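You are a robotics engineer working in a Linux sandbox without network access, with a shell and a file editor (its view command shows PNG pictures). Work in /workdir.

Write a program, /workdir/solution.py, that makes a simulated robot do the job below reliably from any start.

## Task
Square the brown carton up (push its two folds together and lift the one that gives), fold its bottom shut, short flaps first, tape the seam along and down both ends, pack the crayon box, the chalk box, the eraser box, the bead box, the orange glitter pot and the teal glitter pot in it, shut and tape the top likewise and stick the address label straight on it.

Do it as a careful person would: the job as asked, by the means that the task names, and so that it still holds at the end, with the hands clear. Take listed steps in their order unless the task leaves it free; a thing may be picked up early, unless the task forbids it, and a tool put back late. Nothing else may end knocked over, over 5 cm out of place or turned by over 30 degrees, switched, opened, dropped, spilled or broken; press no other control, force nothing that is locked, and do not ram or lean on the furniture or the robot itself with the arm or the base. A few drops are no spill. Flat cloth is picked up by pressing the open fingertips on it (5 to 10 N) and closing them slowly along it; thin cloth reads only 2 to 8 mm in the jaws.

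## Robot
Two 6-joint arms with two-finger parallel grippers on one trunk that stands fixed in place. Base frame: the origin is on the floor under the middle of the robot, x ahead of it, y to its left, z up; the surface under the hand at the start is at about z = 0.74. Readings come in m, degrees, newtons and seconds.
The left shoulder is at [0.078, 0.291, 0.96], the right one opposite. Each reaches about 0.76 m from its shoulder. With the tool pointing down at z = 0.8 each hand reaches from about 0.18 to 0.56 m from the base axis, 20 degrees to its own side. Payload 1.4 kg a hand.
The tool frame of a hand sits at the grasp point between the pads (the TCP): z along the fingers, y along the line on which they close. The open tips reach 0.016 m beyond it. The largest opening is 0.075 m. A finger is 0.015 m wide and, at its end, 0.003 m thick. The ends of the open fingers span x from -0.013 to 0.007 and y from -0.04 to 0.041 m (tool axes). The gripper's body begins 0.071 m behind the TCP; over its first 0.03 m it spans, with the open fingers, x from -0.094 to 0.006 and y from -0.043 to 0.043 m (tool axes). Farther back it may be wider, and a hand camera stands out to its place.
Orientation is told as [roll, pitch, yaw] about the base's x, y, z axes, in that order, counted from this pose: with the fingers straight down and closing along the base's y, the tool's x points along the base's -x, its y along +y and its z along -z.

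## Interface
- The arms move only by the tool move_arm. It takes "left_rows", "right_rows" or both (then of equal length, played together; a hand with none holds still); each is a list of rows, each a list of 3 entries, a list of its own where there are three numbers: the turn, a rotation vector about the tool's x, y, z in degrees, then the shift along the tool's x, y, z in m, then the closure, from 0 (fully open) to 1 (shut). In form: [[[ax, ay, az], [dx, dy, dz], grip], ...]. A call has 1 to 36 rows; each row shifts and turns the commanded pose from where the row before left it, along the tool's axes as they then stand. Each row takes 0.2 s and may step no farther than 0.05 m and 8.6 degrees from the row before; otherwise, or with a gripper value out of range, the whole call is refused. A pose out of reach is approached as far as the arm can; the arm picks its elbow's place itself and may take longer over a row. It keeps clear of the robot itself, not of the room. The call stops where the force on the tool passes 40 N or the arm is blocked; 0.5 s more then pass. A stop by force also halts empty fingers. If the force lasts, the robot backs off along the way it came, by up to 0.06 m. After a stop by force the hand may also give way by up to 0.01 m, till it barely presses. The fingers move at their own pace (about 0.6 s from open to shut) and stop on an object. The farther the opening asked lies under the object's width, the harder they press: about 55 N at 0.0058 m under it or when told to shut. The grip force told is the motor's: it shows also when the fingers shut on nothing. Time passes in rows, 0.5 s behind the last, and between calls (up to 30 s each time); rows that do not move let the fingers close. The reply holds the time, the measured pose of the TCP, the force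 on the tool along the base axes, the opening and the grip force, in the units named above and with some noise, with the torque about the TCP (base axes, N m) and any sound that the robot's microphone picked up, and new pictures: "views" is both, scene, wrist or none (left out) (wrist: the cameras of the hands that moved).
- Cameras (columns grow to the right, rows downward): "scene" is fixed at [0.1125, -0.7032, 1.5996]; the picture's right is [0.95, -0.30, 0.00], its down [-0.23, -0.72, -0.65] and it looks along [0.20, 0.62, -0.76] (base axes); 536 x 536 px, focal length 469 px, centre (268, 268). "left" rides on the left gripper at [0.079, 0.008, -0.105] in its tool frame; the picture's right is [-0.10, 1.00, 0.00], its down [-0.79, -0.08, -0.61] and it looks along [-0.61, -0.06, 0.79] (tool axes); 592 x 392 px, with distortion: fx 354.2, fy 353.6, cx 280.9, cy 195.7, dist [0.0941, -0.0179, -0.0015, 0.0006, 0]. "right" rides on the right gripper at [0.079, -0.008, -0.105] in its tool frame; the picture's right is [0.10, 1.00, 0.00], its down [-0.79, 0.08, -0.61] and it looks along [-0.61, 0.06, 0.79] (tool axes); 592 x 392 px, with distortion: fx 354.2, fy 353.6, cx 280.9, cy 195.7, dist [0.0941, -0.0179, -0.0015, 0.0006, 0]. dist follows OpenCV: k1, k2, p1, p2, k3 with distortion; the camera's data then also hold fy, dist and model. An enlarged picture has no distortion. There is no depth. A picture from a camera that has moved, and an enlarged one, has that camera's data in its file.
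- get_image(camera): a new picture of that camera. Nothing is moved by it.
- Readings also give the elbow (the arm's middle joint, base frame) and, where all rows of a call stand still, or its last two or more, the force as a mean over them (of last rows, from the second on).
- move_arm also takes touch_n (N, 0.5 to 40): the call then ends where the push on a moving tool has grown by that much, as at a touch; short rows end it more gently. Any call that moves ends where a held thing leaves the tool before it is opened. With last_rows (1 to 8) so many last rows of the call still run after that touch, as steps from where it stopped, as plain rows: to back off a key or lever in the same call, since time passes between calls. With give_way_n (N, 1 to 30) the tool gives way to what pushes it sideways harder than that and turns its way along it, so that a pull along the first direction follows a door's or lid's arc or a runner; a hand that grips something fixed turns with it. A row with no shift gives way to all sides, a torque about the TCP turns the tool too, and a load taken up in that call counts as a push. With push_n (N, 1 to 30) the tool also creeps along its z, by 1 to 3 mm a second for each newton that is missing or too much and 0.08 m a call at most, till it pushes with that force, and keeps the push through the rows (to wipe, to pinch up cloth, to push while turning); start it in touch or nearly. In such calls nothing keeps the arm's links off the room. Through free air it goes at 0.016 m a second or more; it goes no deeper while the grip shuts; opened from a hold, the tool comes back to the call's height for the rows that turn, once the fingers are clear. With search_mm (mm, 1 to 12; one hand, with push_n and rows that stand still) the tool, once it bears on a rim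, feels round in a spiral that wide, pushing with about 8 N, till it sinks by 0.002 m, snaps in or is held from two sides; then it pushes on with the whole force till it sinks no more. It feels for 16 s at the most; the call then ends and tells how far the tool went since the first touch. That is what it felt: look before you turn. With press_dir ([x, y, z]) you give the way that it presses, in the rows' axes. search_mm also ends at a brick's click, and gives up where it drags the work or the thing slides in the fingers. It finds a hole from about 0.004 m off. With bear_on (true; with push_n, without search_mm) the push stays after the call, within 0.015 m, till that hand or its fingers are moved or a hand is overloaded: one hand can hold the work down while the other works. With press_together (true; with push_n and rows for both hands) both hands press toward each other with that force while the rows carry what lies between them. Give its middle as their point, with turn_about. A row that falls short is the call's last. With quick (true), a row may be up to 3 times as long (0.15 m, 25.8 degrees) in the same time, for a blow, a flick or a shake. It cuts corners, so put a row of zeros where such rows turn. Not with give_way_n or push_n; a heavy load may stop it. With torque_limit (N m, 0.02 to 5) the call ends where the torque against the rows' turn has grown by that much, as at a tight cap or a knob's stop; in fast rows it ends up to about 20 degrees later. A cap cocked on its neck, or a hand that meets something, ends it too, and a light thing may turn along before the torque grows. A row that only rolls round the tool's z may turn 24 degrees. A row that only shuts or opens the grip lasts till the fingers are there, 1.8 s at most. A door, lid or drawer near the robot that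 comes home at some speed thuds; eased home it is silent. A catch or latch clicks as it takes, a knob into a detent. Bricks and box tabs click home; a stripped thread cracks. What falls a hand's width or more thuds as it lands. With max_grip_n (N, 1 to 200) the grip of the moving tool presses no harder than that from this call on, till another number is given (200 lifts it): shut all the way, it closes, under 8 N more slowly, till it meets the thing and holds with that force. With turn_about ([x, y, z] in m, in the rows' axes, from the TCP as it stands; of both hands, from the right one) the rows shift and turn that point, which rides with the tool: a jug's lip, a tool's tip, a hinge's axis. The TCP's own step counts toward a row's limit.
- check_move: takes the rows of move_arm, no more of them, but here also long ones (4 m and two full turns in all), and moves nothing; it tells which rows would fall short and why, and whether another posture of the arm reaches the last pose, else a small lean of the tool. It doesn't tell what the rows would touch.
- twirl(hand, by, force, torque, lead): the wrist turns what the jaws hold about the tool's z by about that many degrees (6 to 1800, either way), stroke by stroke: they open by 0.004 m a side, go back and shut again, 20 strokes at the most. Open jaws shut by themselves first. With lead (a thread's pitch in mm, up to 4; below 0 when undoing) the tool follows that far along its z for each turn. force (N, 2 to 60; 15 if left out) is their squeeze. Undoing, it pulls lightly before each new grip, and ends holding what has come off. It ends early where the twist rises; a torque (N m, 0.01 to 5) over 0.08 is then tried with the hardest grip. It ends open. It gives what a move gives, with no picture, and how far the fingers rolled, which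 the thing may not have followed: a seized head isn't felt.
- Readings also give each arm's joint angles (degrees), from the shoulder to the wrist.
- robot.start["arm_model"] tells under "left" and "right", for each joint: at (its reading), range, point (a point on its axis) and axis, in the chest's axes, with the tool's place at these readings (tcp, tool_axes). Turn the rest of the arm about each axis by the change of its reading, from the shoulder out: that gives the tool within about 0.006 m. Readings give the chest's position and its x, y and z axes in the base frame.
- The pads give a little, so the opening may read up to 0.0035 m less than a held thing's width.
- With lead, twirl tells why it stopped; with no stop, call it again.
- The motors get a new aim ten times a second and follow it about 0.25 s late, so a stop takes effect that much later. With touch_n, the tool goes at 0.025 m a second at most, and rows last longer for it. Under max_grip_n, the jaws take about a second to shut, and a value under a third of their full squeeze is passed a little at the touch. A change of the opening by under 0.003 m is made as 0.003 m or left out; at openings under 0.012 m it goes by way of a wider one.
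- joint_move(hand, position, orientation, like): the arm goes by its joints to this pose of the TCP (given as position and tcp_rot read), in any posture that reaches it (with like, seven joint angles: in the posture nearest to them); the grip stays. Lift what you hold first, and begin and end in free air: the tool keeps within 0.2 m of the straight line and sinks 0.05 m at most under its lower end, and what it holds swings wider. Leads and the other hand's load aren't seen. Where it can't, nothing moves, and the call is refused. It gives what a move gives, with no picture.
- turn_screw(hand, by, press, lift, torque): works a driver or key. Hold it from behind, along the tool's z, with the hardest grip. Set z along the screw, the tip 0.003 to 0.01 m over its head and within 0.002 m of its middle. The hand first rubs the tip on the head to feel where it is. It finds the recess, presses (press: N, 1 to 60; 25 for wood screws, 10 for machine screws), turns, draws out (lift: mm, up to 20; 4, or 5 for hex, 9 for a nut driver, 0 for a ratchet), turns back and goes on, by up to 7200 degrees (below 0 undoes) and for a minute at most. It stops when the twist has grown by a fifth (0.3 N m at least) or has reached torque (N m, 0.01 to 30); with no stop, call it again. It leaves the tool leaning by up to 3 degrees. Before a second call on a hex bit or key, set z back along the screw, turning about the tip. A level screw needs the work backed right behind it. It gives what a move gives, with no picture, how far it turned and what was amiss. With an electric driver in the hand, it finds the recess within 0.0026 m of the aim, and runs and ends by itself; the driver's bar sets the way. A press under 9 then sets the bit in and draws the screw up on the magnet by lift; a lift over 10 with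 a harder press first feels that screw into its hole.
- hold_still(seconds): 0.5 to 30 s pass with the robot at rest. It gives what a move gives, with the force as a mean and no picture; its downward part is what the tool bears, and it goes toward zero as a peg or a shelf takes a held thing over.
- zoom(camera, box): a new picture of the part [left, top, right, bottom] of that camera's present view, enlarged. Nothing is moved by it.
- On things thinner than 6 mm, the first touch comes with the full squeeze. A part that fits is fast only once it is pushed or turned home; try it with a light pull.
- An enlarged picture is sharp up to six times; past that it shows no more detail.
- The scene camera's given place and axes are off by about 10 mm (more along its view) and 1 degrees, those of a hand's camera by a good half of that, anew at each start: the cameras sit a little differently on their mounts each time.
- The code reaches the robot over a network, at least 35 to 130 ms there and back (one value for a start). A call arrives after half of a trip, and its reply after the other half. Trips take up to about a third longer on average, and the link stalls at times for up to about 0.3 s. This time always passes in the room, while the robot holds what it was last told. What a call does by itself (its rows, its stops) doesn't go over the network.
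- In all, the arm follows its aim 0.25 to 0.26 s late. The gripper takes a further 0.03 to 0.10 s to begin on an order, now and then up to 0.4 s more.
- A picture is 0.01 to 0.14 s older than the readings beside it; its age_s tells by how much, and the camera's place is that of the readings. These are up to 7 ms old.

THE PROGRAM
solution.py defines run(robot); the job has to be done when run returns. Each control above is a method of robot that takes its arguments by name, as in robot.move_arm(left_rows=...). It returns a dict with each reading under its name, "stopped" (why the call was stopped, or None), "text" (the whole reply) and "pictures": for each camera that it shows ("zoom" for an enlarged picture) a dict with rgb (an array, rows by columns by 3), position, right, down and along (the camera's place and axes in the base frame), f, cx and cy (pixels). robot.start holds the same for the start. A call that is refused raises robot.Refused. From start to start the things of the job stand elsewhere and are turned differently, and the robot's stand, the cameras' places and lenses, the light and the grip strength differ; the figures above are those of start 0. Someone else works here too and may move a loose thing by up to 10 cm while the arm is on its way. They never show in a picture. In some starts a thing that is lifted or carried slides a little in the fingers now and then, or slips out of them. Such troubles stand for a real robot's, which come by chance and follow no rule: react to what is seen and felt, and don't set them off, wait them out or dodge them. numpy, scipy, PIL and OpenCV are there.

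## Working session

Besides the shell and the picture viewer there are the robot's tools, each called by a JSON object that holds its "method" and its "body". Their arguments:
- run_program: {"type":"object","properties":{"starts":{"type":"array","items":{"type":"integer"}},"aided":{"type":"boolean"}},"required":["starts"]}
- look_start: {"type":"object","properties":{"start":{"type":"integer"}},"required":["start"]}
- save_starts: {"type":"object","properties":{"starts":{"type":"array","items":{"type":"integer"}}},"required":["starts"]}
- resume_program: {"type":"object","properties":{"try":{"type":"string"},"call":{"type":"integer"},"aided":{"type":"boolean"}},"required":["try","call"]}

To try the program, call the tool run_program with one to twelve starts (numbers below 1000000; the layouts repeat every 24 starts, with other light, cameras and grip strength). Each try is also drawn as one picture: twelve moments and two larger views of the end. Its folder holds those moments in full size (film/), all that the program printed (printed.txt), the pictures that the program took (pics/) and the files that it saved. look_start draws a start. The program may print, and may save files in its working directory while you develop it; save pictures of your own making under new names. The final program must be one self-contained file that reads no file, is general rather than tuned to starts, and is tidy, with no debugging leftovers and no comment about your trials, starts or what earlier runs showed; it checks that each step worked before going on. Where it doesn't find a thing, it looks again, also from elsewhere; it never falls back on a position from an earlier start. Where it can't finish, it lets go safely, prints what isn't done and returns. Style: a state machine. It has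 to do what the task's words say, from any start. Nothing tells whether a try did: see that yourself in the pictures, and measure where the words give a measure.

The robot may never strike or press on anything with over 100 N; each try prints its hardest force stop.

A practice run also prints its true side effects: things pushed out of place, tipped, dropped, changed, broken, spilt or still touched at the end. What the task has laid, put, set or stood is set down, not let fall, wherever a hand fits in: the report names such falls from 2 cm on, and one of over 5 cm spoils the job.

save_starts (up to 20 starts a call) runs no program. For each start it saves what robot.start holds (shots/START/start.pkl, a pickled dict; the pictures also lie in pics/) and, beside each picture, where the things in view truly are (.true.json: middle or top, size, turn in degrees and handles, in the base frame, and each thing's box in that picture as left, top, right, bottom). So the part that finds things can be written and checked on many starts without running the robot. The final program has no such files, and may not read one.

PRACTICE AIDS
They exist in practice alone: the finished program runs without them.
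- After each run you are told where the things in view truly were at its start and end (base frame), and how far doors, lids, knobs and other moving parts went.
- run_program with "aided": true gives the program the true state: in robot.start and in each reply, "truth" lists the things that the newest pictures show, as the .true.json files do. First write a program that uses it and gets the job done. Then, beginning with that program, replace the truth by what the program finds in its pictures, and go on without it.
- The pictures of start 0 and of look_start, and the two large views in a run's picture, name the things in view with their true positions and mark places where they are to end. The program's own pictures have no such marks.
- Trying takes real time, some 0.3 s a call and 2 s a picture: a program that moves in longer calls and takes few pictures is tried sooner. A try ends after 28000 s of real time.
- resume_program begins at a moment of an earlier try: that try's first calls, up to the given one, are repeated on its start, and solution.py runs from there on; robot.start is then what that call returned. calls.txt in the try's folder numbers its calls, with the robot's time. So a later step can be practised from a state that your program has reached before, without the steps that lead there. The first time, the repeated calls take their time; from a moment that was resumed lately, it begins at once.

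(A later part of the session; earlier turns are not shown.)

```bash
cd /workdir; cat > dev/y8.py <<'E'
def show(t):
    b = SPY.job.body
    c = b.look(SPY.job.carton.pose.p, .25); F = true_frame(None)
    if F is not None: log('  %6s' % t, 'gap %.1f' % (1000 * norm(b.left.tip - b.right.tip)), ints(1000 * F.local(b.left.tip)), ints(1000 * F.local(b.right.tip)), 'z %.0f turn %.0f' % (1000 * F.p[2], angle_of(F.R[2, 2], -F.R[2, 0])), 'y', ints(100 * F.R[:, 1]))
    return F
def experiment(job, body):
    F = job.carton.pose; F = show('start') or F
    for like, force in ((0, 7), (400, 7), (400, 12), (0, 12)):
        F = level(*F.p, F.yaw); inward = F.R[:, 1]; x = F.R[:, 0]; P = {}
        hull = job.carton._replace(pose=F).hull; body.things['carton'] = job.carton._replace(pose=F)
        for h in HANDS:
            p = F @ vec(0, SIDE[h] * .0825, .012)
            rooms = body.rooms(h, [p, p + .03 * Z], [TABLE_TOP] + body.surroundings, [[hull]] * 2)
            cost = SIDE[h] * ATTITUDES[:, :, 2] @ inward
            R = smoothest(rooms, like * cost if like else 400 * np.abs(cost + .75))[0]
            log(h, 'off normal %.0f' % np.degrees(np.arccos(-SIDE[h] * R[:, 2] @ inward)), 'normal in tool', ints(-100 * SIDE[h] * inward @ R))
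            P[h] = tip_at(p, R); body.approach(h, P[h].shifted(.02 * SIDE[h] * inward), 1, 0)
        body.move(P['left'], P['right'], speed=.04)
        body.move([-force * inward] * 2, [force * inward] * 2); show('f%d' % force)
        for name, d in (('up', .022 * Z), ('fwd', .022 * Z + .025 * x), ('back', .022 * Z), ('down', .003 * Z)):
            body.move(P['left'].shifted(d), P['right'].shifted(d), speed=.06); show(name)
        body.move([FREE, P['left'].shifted(.025 * inward)], [FREE, P['right'].shifted(-.025 * inward)], speed=.06); F = show('off') or F
E
dev/b.sh dev/y8.py runs/104_start14/ck_0285_turn.pkl
```

```text
resume: runs/104_start14/ck_0285_turn.pkl
```

{"method": "resume_program", "body": {"try": "104_start14", "call": 285, "aided": true}}

```text
start 14: the program ran to its end; ended at 650 s after 80 calls; force stops 0; side effects: none; picture: runs/112_start14/film.png
truly, at the start (base frame, m): brown carton middle [0.458, 0.111, 0.742], turned -97.0 degrees; crayon box middle [0.397, 0.357, 0.75], turned -139.0 degrees; brown carton inside top [0.419, 0.116, 0.818], turned -97.0 degrees; chalk box middle [0.515, 0.395, 0.752], turned -133.0 degrees; eraser box middle [0.652, 0.281, 0.754], turned -88.0 degrees; bead box middle [0.668, 0.488, 0.755], turned 157.0 degrees; orange glitter pot middle [0.612, 0.379, 0.761], turned -89.0 degrees; teal glitter pot middle [0.458, 0.507, 0.761], turned 27.0 degrees; address label middle [0.58, -0.406, 0.815], turned -89.0 degrees; brown carton back bottom flap middle [0.357, -0.027, 0.751], turned to 0.0 degrees (shut 90.0, open 0.0); brown carton back wall middle [0.44, -0.037, 0.751], turned to 178.0 degrees (shut 90.0, open 0.0); brown carton front bottom flap middle [0.375, 0.122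, 0.742], turned to 0.0 degrees (shut 90.0, open 0.0); brown carton left bottom flap middle [0.383, 0.151, 0.748], turned to 0.0 degrees (shut 90.0, open 0.0); brown carton left wall middle [0.462, 0.141, 0.748], turned to 2.0 degrees (shut 90.0, open 0.0); brown carton back top flap middle [0.523, -0.048, 0.751], turned to 0.0 degrees (shut 90.0, open 0.0); brown carton front top flap middle [0.542, 0.101, 0.742], turned to 0.0 degrees (shut 90.0, open 0.0)
truly, at the end (base frame, m): brown carton middle [0.441, -0.135, 0.861], turned -12.0 degrees; crayon box middle [0.397, 0.357, 0.75], turned -139.0 degrees; brown carton inside top [0.457, -0.06, 0.901], turned -12.0 degrees; chalk box middle [0.515, 0.395, 0.752], turned -133.0 degrees; eraser box middle [0.652, 0.281, 0.754], turned -88.0 degrees; bead box middle [0.668, 0.488, 0.755], turned 157.0 degrees; orange glitter pot middle [0.612, 0.379, 0.761], turned -89.0 degrees; teal glitter pot middle [0.458, 0.507, 0.761], turned 27.0 degrees; address label middle [0.58, -0.406, 0.815], turned -89.0 degrees; brown carton back wall middle [0.478, 0.014, 0.861], turned to 92.3 degrees (shut 90.0, open 0.0); brown carton front bottom flap middle [0.449, -0.098, 0.907], turned to 90.1 degrees (shut 90.0, open 0.0); brown carton back bottom flap middle [0.471, -0.023, 0.907], turned to 90.1 degrees (shut 90.0, open 0.0); brown carton front top flap middle [0.441, -0.135, 0.778], turned to 0.7 degrees (shut 90.0, open 0.0); brown carton back top flap middle [0.478, 0.013, 0.778], turned to 1.4 degrees (shut 90.0, open 0.0); brown carton left bottom flap middle [0.392, -0.048, 0.903], turned to 89.8 degrees (shut 90.0, open 0.0); brown carton right bottom flap middle [0.527, -0.073, 0.903], turned to 89.8 degrees (shut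 90.0, open 0.0)
truly, parts that move: brown carton back bottom flap turns from 90 (shut) to 0 (open) degrees: 0 at the start, 0 to 90.2 on the way, 90.1 at the end; brown carton back wall turns from 90 (shut) to 0 (open) degrees: 178 at the start, 92.3 to 178 on the way, 92.3 at the end; brown carton front bottom flap turns from 90 (shut) to 0 (open) degrees: 0 at the start, 0 to 90.2 on the way, 90.1 at the end; brown carton left bottom flap turns from 90 (shut) to 0 (open) degrees: 0 at the start, 0 to 89.9 on the way, 89.8 at the end; brown carton left wall turns from 90 (shut) to 0 (open) degrees: 2 at the start, 2 to 87.7 on the way, 87.7 at the end; brown carton back top flap turns from 90 (shut) to 0 (open) degrees: 0 at the start, -1.5 to 1.9 on the way, 1.4 at the end; brown carton front top flap turns from 90 (shut) to 0 (open) degrees: 0 at the start, 0 to 2 on the way, 0.7 at the end; brown carton right bottom flap turns from 90 (shut) to 0 (open) degrees: 89.9 at the start, 89.8 to 89.9 on the way, 89.8 at the end
state turn todo 9
```

```bash
cd /workdir; cat $(dev/last.sh)/log.txt | cut -c1-160 | grep -v "attitudes" | head -42
```

```text
left off normal 38 normal in tool (-45,-42,79)
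right off normal 42 normal in tool (-67,-9,74)
      f7 gap 161.6 (-7,78,10) (-4,-83,7) z 861 turn -0 y (59,80,0)
      up gap 161.0 (-4,79,34) (-4,-82,30) z 861 turn -0 y (58,81,0)
     fwd gap 160.2 (0,78,45) (4,-82,35) z 861 turn -0 y (60,80,0)
    back gap 160.3 (-1,78,45) (-5,-82,36) z 861 turn -0 y (56,83,0)
    down gap 161.9 (0,78,45) (-6,-82,18) z 861 turn -0 y (56,83,0)
     off gap 213.0 (-4,105,22) (-10,-107,14) z 861 turn 0 y (56,83,0)
left off normal 38 normal in tool (46,41,79)
right off normal 18 normal in tool (-31,-7,95)
      f7 gap 161.3 (-4,81,-3) (-2,-80,11) z 861 turn 0 y (56,83,0)
      up gap 161.0 (0,81,27) (0,-80,31) z 861 turn -0 y (57,82,0)
     fwd gap 159.1 (5,80,41) (5,-79,34) z 861 turn -0 y (56,83,0)
    back gap 159.4 (6,80,41) (0,-79,31) z 861 turn 0 y (51,86,0)
    down gap 160.6 (6,79,41) (-1,-79,16) z 861 turn -0 y (51,86,0)
     off gap 213.1 (8,110,25) (-6,-102,10) z 861 turn -0 y (51,86,0)
left off normal 36 normal in tool (-47,-35,81)
right off normal 18 normal in tool (-31,-1,95)
     f12 gap 157.8 (-3,78,9) (-1,-79,13) z 861 turn 0 y (51,86,0)
      up gap 157.7 (1,79,22) (-3,-78,15) z 876 turn -1 y (41,89,-19)
     fwd gap 156.5 (0,79,23) (-1,-77,17) z 881 turn -2 y (34,92,-18)
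    back gap 156.9 (-3,81,12) (-2,-76,18) z 880 turn -0 y (20,94,-29)
    down gap 157.8 (-2,81,1) (0,-76,19) z 876 turn -0 y (13,96,-25)
     off gap 215.4 (23,110,18) (-15,-102,10) z 861 turn 0 y (36,93,0)
left off normal 42 normal in tool (-43,-51,74)
right off normal 41 normal in tool (-44,49,76)
     f12 gap 159.3 (-3,79,5) (-5,-81,9) z 861 turn 0 y (36,93,0)
      up gap 158.7 (-2,81,8) (-5,-78,10) z 885 turn 2 y (21,94,-26)
     fwd gap 157.9 (-6,80,16) (-4,-78,10) z 884 turn 2 y (18,94,-28)
    back gap 158.1 (-9,82,8) (-4,-76,11) z 889 turn 2 y (7,95,-31)
    down gap 157.9 (-9,82,7) (-5,-76,12) z 878 turn 0 y (2,95,-30)
     off gap 213.4 (14,110,17) (-12,-101,15) z 861 turn 0 y (23,97,0)
end #365 t650 wall 114 ['pack the crayon box', 'pack the chalk box', 'pack the eraser box', 'pack the bead box', 'pack the orange glitter pot', 'pack the teal g
```

```bash
cd /workdir; python3 - <<'E'
s=open('dev/y8.py').read()
a=s.index("    for like, force in"); b=s.index("        body.move(P['left'], P['right'], speed=.04)")
s=s[:a]+"""    for ny, force in ((.5, 7), (.5, 5), (.75, 7), (.3, 7)):
        F = level(*F.p, F.yaw); inward = F.R[:, 1]; x = F.R[:, 0]; P = {}
        hull = job.carton._replace(pose=F).hull; body.things['carton'] = job.carton._replace(pose=F)
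        for h in HANDS:
            p = F @ vec(0, SIDE[h] * .081, .012)
            n = -SIDE[h] * inward @ ATTITUDES
            poses = tip_at(p + (.015 * np.sign(n[:, 1]))[:, None] * ATTITUDES[:, :, 1] * -1, ATTITUDES)
            poses = tip_at(p - (.015 * np.sign(n[:, 1]))[:, None] * ATTITUDES[:, :, 1], ATTITUDES)
            rooms = body.ease(h, poses, [TABLE_TOP] + body.surroundings, width=.03, touched=[hull])
            k = np.argmin(crowding(rooms[:, None], 12) + 3000 * ((np.abs(n[:, 1]) - ny) ** 2 + n[:, 0] ** 2) + 1000 * (n[:, 2] < 0))
            log(h, 'normal in tool', ints(100 * n[k]), round(rooms[k]))
            P[h] = Pose(poses.p[k], poses.R[k]); body.approach(h, P[h].shifted(.02 * SIDE[h] * inward), closure(.03), 0)
"""+s[b:]
open('dev/y8.py','w').write(s)
E
python3 - <<'E'
# which finger leads? wall normal n (pointing into the wall) in tool axes; the finger at +y is nearer the wall if n_y>0, and then its OUTER face looks at the wall
print('think')
E
```

```text
think
```

```bash
cd /workdir; python3 - <<'E'
s=open('dev/y8.py').read()
a=s.index("    for ny, force in"); b=s.index("        body.move(P['left'], P['right'], speed=.04)")
s=s[:a]+"""    for ny, force in ((.5, 7), (.5, 5), (.75, 6), (.75, 4)):
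        F = level(*F.p, F.yaw); inward = F.R[:, 1]; x = F.R[:, 0]; P = {}
        hull = job.carton._replace(pose=F).hull; body.things['carton'] = job.carton._replace(pose=F)
        for h in HANDS:
            p = F @ vec(0, SIDE[h] * .080, .024)
            n = -SIDE[h] * inward @ ATTITUDES
            lead = np.sign(n[:, 1])[:, None] * ATTITUDES[:, :, 1]
            poses = tip_at(p + .0375 * lead, ATTITUDES)
            rooms = body.ease(h, poses, [TABLE_TOP] + body.surroundings, width=.075, touched=[hull])
            k = np.argmin(crowding(rooms[:, None], 12) + 3000 * ((np.abs(n[:, 1]) - ny) ** 2 + .3 * n[:, 0] ** 2) + 1000 * (n[:, 2] < 0) + 1e4 * (lead[:, 2] < .6))
            log(h, 'normal in tool', ints(100 * n[k]), round(rooms[k]), 'lead', ints(100 * lead[k] @ F.R))
            P[h] = Pose(poses.p[k], poses.R[k]); body.approach(h, P[h].shifted(.02 * SIDE[h] * inward), 0, 0)
"""+s[b:]
s=s.replace("show('f%d' % force)","show('f%d' % force); keep(body.look(F.p, .2), ny)")
open('dev/y8.py','w').write(s)
E
dev/b.sh dev/y8.py runs/104_start14/ck_0285_turn.pkl
```

```text
resume: runs/104_start14/ck_0285_turn.pkl
```

{"method": "resume_program", "body": {"try": "104_start14", "call": 285, "aided": true}}

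```text
start 14: the program ran to its end; ended at 615 s after 55 calls; force stops 0; side effects: mailing is still touched; mailing back is still touched; picture: runs/113_start14/film.png
truly, at the start (base frame, m): brown carton middle [0.458, 0.111, 0.742], turned -97.0 degrees; crayon box middle [0.397, 0.357, 0.75], turned -139.0 degrees; brown carton inside top [0.419, 0.116, 0.818], turned -97.0 degrees; chalk box middle [0.515, 0.395, 0.752], turned -133.0 degrees; eraser box middle [0.652, 0.281, 0.754], turned -88.0 degrees; bead box middle [0.668, 0.488, 0.755], turned 157.0 degrees; orange glitter pot middle [0.612, 0.379, 0.761], turned -89.0 degrees; teal glitter pot middle [0.458, 0.507, 0.761], turned 27.0 degrees; address label middle [0.58, -0.406, 0.815], turned -89.0 degrees; brown carton back bottom flap middle [0.357, -0.027, 0.751], turned to 0.0 degrees (shut 90.0, open 0.0); brown carton back wall middle [0.44, -0.037, 0.751], turned to 178.0 degrees (shut 90.0, open 0.0); brown carton front bottom flap middle [0.375, 0.122, 0.742], turned to 0.0 degrees (shut 90.0, open 0.0); brown carton left bottom flap middle [0.383, 0.151, 0.748], turned to 0.0 degrees (shut 90.0, open 0.0); brown carton left wall middle [0.462, 0.141, 0.748], turned to 2.0 degrees (shut 90.0, open 0.0); brown carton back top flap middle [0.523, -0.048, 0.751], turned to 0.0 degrees (shut 90.0, open 0.0); brown carton front top flap middle [0.542, 0.101, 0.742], turned to 0.0 degrees (shut 90.0, open 0.0)
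truly, at the end (base frame, m): brown carton middle [0.428, -0.053, 0.876], turned -33.0 degrees; crayon box middle [0.397, 0.357, 0.75], turned -139.0 degrees; brown carton inside top [0.468, 0.005, 0.926], turned -33.0 degrees; chalk box middle [0.515, 0.395, 0.752], turned -133.0 degrees; eraser box middle [0.652, 0.281, 0.754], turned -88.0 degrees; bead box middle [0.668, 0.488, 0.755], turned 157.0 degrees; orange glitter pot middle [0.612, 0.379, 0.761], turned -89.0 degrees; teal glitter pot middle [0.458, 0.507, 0.761], turned 27.0 degrees; address label middle [0.58, -0.406, 0.815], turned -89.0 degrees; brown carton front bottom flap middle [0.446, -0.027, 0.926], turned to 90.2 degrees (shut 90.0, open 0.0); brown carton back bottom flap middle [0.493, 0.034, 0.937], turned to 90.2 degrees (shut 90.0, open 0.0); brown carton back wall middle [0.516, 0.072, 0.898], turned to 92.3 degrees (shut 90.0, open 0.0); brown carton right bottom flap middle [0.528, -0.032, 0.925], turned to 89.8 degrees (shut 90.0, open 0.0); brown carton left bottom flap middle [0.412, 0.04, 0.931], turned to 89.8 degrees (shut 90.0, open 0.0); brown carton left wall middle [0.382, 0.068, 0.891], turned to 87.7 degrees (shut 90.0, open 0.0); brown carton right wall middle [0.561, -0.048, 0.882], turned to 87.7 degrees (shut 90.0, open 0.0)
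truly, parts that move: brown carton back bottom flap turns from 90 (shut) to 0 (open) degrees: 0 at the start, 0 to 90.2 on the way, 90.2 at the end; brown carton back wall turns from 90 (shut) to 0 (open) degrees: 178 at the start, 92.3 to 178 on the way, 92.3 at the end; brown carton front bottom flap turns from 90 (shut) to 0 (open) degrees: 0 at the start, 0 to 90.2 on the way, 90.2 at the end; brown carton left bottom flap turns from 90 (shut) to 0 (open) degrees: 0 at the start, 0 to 89.9 on the way, 89.8 at the end; brown carton left wall turns from 90 (shut) to 0 (open) degrees: 2 at the start, 2 to 87.7 on the way, 87.7 at the end; brown carton back top flap turns from 90 (shut) to 0 (open) degrees: 0 at the start, -0.4 to 0 on the way, -0.3 at the end; brown carton front top flap turns from 90 (shut) to 0 (open) degrees: 0 at the start, 0 to 1.6 on the way, 1.1 at the end; brown carton right bottom flap turns from 90 (shut) to 0 (open) degrees: 89.9 at the start, 89.8 to 89.9 on the way, 89.8 at the end
failed: .py", line 672, in move
    raise Trouble(f"the {hand} arm cannot reach")
<run_path>.Trouble: the left arm cannot reach

state turn todo 9
```

```bash
cd /workdir; cat $(dev/last.sh)/log.txt | cut -c1-160 | grep -v "attitudes" | head -42
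```

```text
left normal in tool (14,-60,79) 14 lead (-27,-60,75)
right normal in tool (-9,50,86) 35 lead (-4,50,87)
      f7 gap 115.5 (-17,55,50) (-10,-60,57) z 861 turn -0 y (55,84,0)
      up gap 114.2 (-11,55,71) (-10,-59,73) z 861 turn 0 y (53,85,1)
     fwd gap 78.8 (7,25,88) (14,-53,92) z 861 turn -0 y (53,85,0)
    back gap 77.9 (1,24,85) (14,-52,90) z 861 turn 0 y (51,86,0)
    down gap 76.7 (1,23,85) (14,-52,86) z 861 turn 0 y (50,86,0)
     off gap 162.8 (9,46,81) (6,-110,36) z 869 turn 0 y (53,84,-11)
left normal in tool (10,-59,80) 15 lead (-30,-59,75)
right normal in tool (-4,50,87) 38 lead (-2,50,87)
      f5 gap 115.7 (-12,55,57) (-2,-60,65) z 861 turn -0 y (51,86,0)
      up gap 93.1 (-13,39,88) (0,-52,101) z 861 turn 0 y (51,86,0)
     fwd gap 88.2 (11,34,88) (23,-51,105) z 861 turn 0 y (51,86,0)
    back gap 91.2 (4,34,84) (14,-56,95) z 861 turn 0 y (48,88,0)
    down gap 89.2 (3,34,84) (16,-54,86) z 861 turn 0 y (47,88,0)
     off gap 162.6 (3,34,80) (9,-124,41) z 869 turn 0 y (53,84,-11)
left normal in tool (2,-72,69) 10 lead (-25,-72,64)
right normal in tool (2,-72,69) 12 lead (25,72,64)
      f6 gap 105.6 (-14,50,45) (6,-53,59) z 861 turn 0 y (52,86,0)
      up gap 105.8 (-15,54,50) (5,-49,54) z 886 turn 2 y (55,82,14)
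Traceback (most recent call last):
  File "solution.py", line 2983, in run
    experiment(job, job.body)
    ~~~~~~~~~~^^^^^^^^^^^^^^^
  File "solution.py", line 3021, in experiment
    body.move(P['left'].shifted(d), P['right'].shifted(d), speed=.06); show(name)
    ~~~~~~~~~^^^^^^^^^^^^^^^^^^^^^^^^^^^^^^^^^^^^^^^^^^^^^^^^^^^^^^^^
  File "solution.py", line 672, in move
    raise Trouble(f"the {hand} arm cannot reach")
<run_path>.Trouble: the left arm cannot reach

end #340 t615 wall 70 ['pack the crayon box', 'pack the chalk box', 'pack the eraser box', 'pack the bead box', 'pack the orange glitter pot', 'pack the teal gl
```

```bash
cd /workdir
python3 - <<'E'
p='src/d_body.py'; s=open(p).read()
s=s.replace('''    def shut(self, hand, force=200):''','''    def clamp(self, lefts, rights, force, down=0.0):
        """Lead a thing between the two hands' fingertips through poses; tell whether it has stayed between them.

        The fingers are slippery, so they press hard; the soft arms would then skew, which is worked against at each step."""
        more, span = np.zeros(3), norm(lefts[0] @ TIP - rights[0] @ TIP)
        for left, right in zip([lefts[0], *lefts], [rights[0], *rights]):
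            axis = unit(self.left.tip - self.right.tip)
            more = more + .3 * (self.left.wanting - self.right.wanting)
            more = more - dot(more, axis) * axis
            more *= min(1, 4 / (norm(more) + 1e-9))
            self.move((left, more - force * axis - down * Z), (right, force * axis - more - down * Z), speed=.05, spin=20); dbg("clamp %s" % ints(more))
            if norm(self.left.tip - self.right.tip) < span - .022:
                return False
        return True

    def shut(self, hand, force=200):''')
open(p,'w').write(s)
p='src/g4_turn.py'; s=open(p).read()
a=s.index("    angles = np.array"); b=s.index("    heights =")
s=s[:a]+"""    angles = np.array([0, 6, 14, 24, 38, 54, 54, 62, 70, 78, 86, 92, 98, 104, 110, 118, 128, 138, 148, 158, 168, 180])
    lifts = np.interp(np.arange(len(angles)), [3, 6, 7, 9, 20, 21], [0, .028, .024, -.005, -.005, -.002])
"""+s[b:]
s=s.replace("keys = [0, 4, 7, 10, 13]","keys = [0, 6, 10, 15, 21]")
s=s.replace("smoothest(rooms, 25 * SIDE[hand] * ATTITUDES[:, :, 2] @ inward)","smoothest(rooms - 6)")
s=s.replace("SHORT / 2 + SKIN + .005","SHORT / 2 + SKIN + .003")
a=s.index("    body.move([-7 * inward]"); b=s.index("    body.move([FREE, left[-1]")
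s=s[:a]+"    held = body.clamp(left, right, 12)\n"+s[b:]
s=s.replace("    body.move([FREE, left[-1].shifted(.025 * inward)], [FREE, right[-1].shifted(-.025 * inward)], speed=.06)","    body.move(*([FREE, body.arms[hand].aimed.shifted(.025 * SIDE[hand] * inward)] for hand in HANDS), speed=.06)\n    return held")
open(p,'w').write(s)
E
cat > dev/y7.py <<'E'
def dbg(t):
    b = SPY.job.body
    c = b.look(SPY.job.carton.pose.p, .25); F = true_frame(None)
    e = ' '.join(ints(1000 * (a.tip - a.aimed @ TIP)) for a in b.arms.values())
    if F is not None: log(t[6:], 'gap %.0f' % (1000 * norm(b.left.tip - b.right.tip)), ints(1000 * F.local(b.left.tip)), ints(1000 * F.local(b.right.tip)), 'turn %.0f' % angle_of(F.R[2, 2], -F.R[2, 0]), 'y', ints(100 * F.R[:, 1]), e)
def experiment(job, body):
    log(turn_over(body, job.carton)); snap('end')
E
dev/b.sh dev/y7.py runs/104_start14/ck_0285_turn.pkl
```

```text
resume: runs/104_start14/ck_0285_turn.pkl
```

{"method": "resume_program", "body": {"try": "104_start14", "call": 285, "aided": true}}

```text
start 14: the program ran to its end; ended at 588 s after 27 calls; force stops 0; side effects: mailing is still touched; picture: runs/114_start14/film.png
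truly, at the start (base frame, m): brown carton middle [0.458, 0.111, 0.742], turned -97.0 degrees; crayon box middle [0.397, 0.357, 0.75], turned -139.0 degrees; brown carton inside top [0.419, 0.116, 0.818], turned -97.0 degrees; chalk box middle [0.515, 0.395, 0.752], turned -133.0 degrees; eraser box middle [0.652, 0.281, 0.754], turned -88.0 degrees; bead box middle [0.668, 0.488, 0.755], turned 157.0 degrees; orange glitter pot middle [0.612, 0.379, 0.761], turned -89.0 degrees; teal glitter pot middle [0.458, 0.507, 0.761], turned 27.0 degrees; address label middle [0.58, -0.406, 0.815], turned -89.0 degrees; brown carton back bottom flap middle [0.357, -0.027, 0.751], turned to 0.0 degrees (shut 90.0, open 0.0); brown carton back wall middle [0.44, -0.037, 0.751], turned to 178.0 degrees (shut 90.0, open 0.0); brown carton front bottom flap middle [0.375, 0.122, 0.742], turned to 0.0 degrees (shut 90.0, open 0.0); brown carton left bottom flap middle [0.383, 0.151, 0.748], turned to 0.0 degrees (shut 90.0, open 0.0); brown carton left wall middle [0.462, 0.141, 0.748], turned to 2.0 degrees (shut 90.0, open 0.0); brown carton back top flap middle [0.523, -0.048, 0.751], turned to 0.0 degrees (shut 90.0, open 0.0); brown carton front top flap middle [0.542, 0.101, 0.742], turned to 0.0 degrees (shut 90.0, open 0.0)
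truly, at the end (base frame, m): brown carton middle [0.202, -0.047, 0.831], turned -74.0 degrees; crayon box middle [0.397, 0.357, 0.75], turned -139.0 degrees; brown carton inside top [0.259, -0.025, 0.892], turned -74.0 degrees; chalk box middle [0.515, 0.395, 0.752], turned -133.0 degrees; eraser box middle [0.652, 0.281, 0.754], turned -88.0 degrees; bead box middle [0.668, 0.488, 0.755], turned 157.0 degrees; orange glitter pot middle [0.612, 0.379, 0.761], turned -89.0 degrees; teal glitter pot middle [0.458, 0.507, 0.761], turned 27.0 degrees; address label middle [0.58, -0.406, 0.815], turned -89.0 degrees; brown carton right bottom flap middle [0.279, -0.094, 0.901], turned to 89.9 degrees (shut 90.0, open 0.0); brown carton back bottom flap middle [0.294, -0.02, 0.91], turned to 90.2 degrees (shut 90.0, open 0.0); brown carton front bottom flap middle [0.222, -0.036, 0.886], turned to 90.2 degrees (shut 90.0, open 0.0); brown carton back wall middle [0.343, -0.009, 0.879], turned to 92.3 degrees (shut 90.0, open 0.0); brown carton right wall middle [0.301, -0.131, 0.865], turned to 87.7 degrees (shut 90.0, open 0.0); brown carton left bottom flap middle [0.239, 0.037, 0.888], turned to 89.9 degrees (shut 90.0, open 0.0); brown carton left wall middle [0.244, 0.074, 0.845], turned to 87.7 degrees (shut 90.0, open 0.0)
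truly, parts that move: brown carton back bottom flap turns from 90 (shut) to 0 (open) degrees: 0 at the start, 0 to 90.2 on the way, 90.2 at the end; brown carton back wall turns from 90 (shut) to 0 (open) degrees: 178 at the start, 92.3 to 178 on the way, 92.3 at the end; brown carton front bottom flap turns from 90 (shut) to 0 (open) degrees: 0 at the start, 0 to 90.2 on the way, 90.2 at the end; brown carton left bottom flap turns from 90 (shut) to 0 (open) degrees: 0 at the start, 0 to 89.9 on the way, 89.9 at the end; brown carton left wall turns from 90 (shut) to 0 (open) degrees: 2 at the start, 2 to 87.7 on the way, 87.7 at the end; brown carton back top flap turns from 90 (shut) to 0 (open) degrees: 0 at the start, -0.4 to 1.4 on the way, 1.4 at the end; brown carton front top flap turns from 90 (shut) to 0 (open) degrees: 0 at the start, 0 to 1.5 on the way, 1.2 at the end; brown carton left top flap turns from 90 (shut) to 0 (open) degrees: -0 at the start, -0 to -0 on the way, -0 at the end
state turn todo 9
```

```bash
cd /workdir; cat $(dev/last.sh)/log.txt | cut -c1-160 | head -42
```

```text
  attitudes (16,16,16,13,8) (15,-85,-50) (17,-94,-31)
  attitudes (19,19,19,19,19) (57,48,-67) (57,48,-67)
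(0,0,0) gap 163 (-74,79,3) (-73,-84,4) turn 0 y (56,83,0) (-4,-3,-7) (-1,-4,-5)
(0,0,-2) gap 163 (-74,79,3) (-73,-84,4) turn 0 y (56,83,0) (-4,-3,-7) (-1,-5,-6)
(0,0,-3) gap 166 (-70,84,3) (-75,-82,2) turn 9 y (11,74,-67) (-26,8,-39) (44,20,71)
(1,0,1) gap 170 (-68,82,47) (-76,-83,6) turn 11 y (64,76,12) (-6,-20,43) (-27,3,-16)
(0,2,-4) gap 167 (-62,87,27) (-64,-76,64) turn 41 y (19,74,-65) (-40,0,-29) (48,26,99)
(3,2,2) gap 204 (-31,207,102) (42,21,63) turn -5 y (91,27,31) (0,-23,52) (-44,-10,-37)
(0,2,-3) gap 153 (-75,136,73) (28,149,185) turn -5 y (91,27,31) (-53,-10,-20) (43,28,100)
(3,2,1) gap 209 (-42,209,132) (32,17,93) turn -5 y (91,27,31) (3,-20,52) (-46,-11,-38)
(0,2,-3) gap 130 (-63,157,72) (29,145,164) turn -5 y (91,27,31) (-36,-11,-16) (40,31,76)
False
   #312 end  Kb:90 Fb:90 Lb:90 Rb:90 Kw:92 Rw:88 in (259,-25,892) -74.0
end #312 t588 wall 43 ['pack the crayon box', 'pack the chalk box', 'pack the eraser box', 'pack the bead box', 'pack the orange glitter pot', 'pack the teal gl
```

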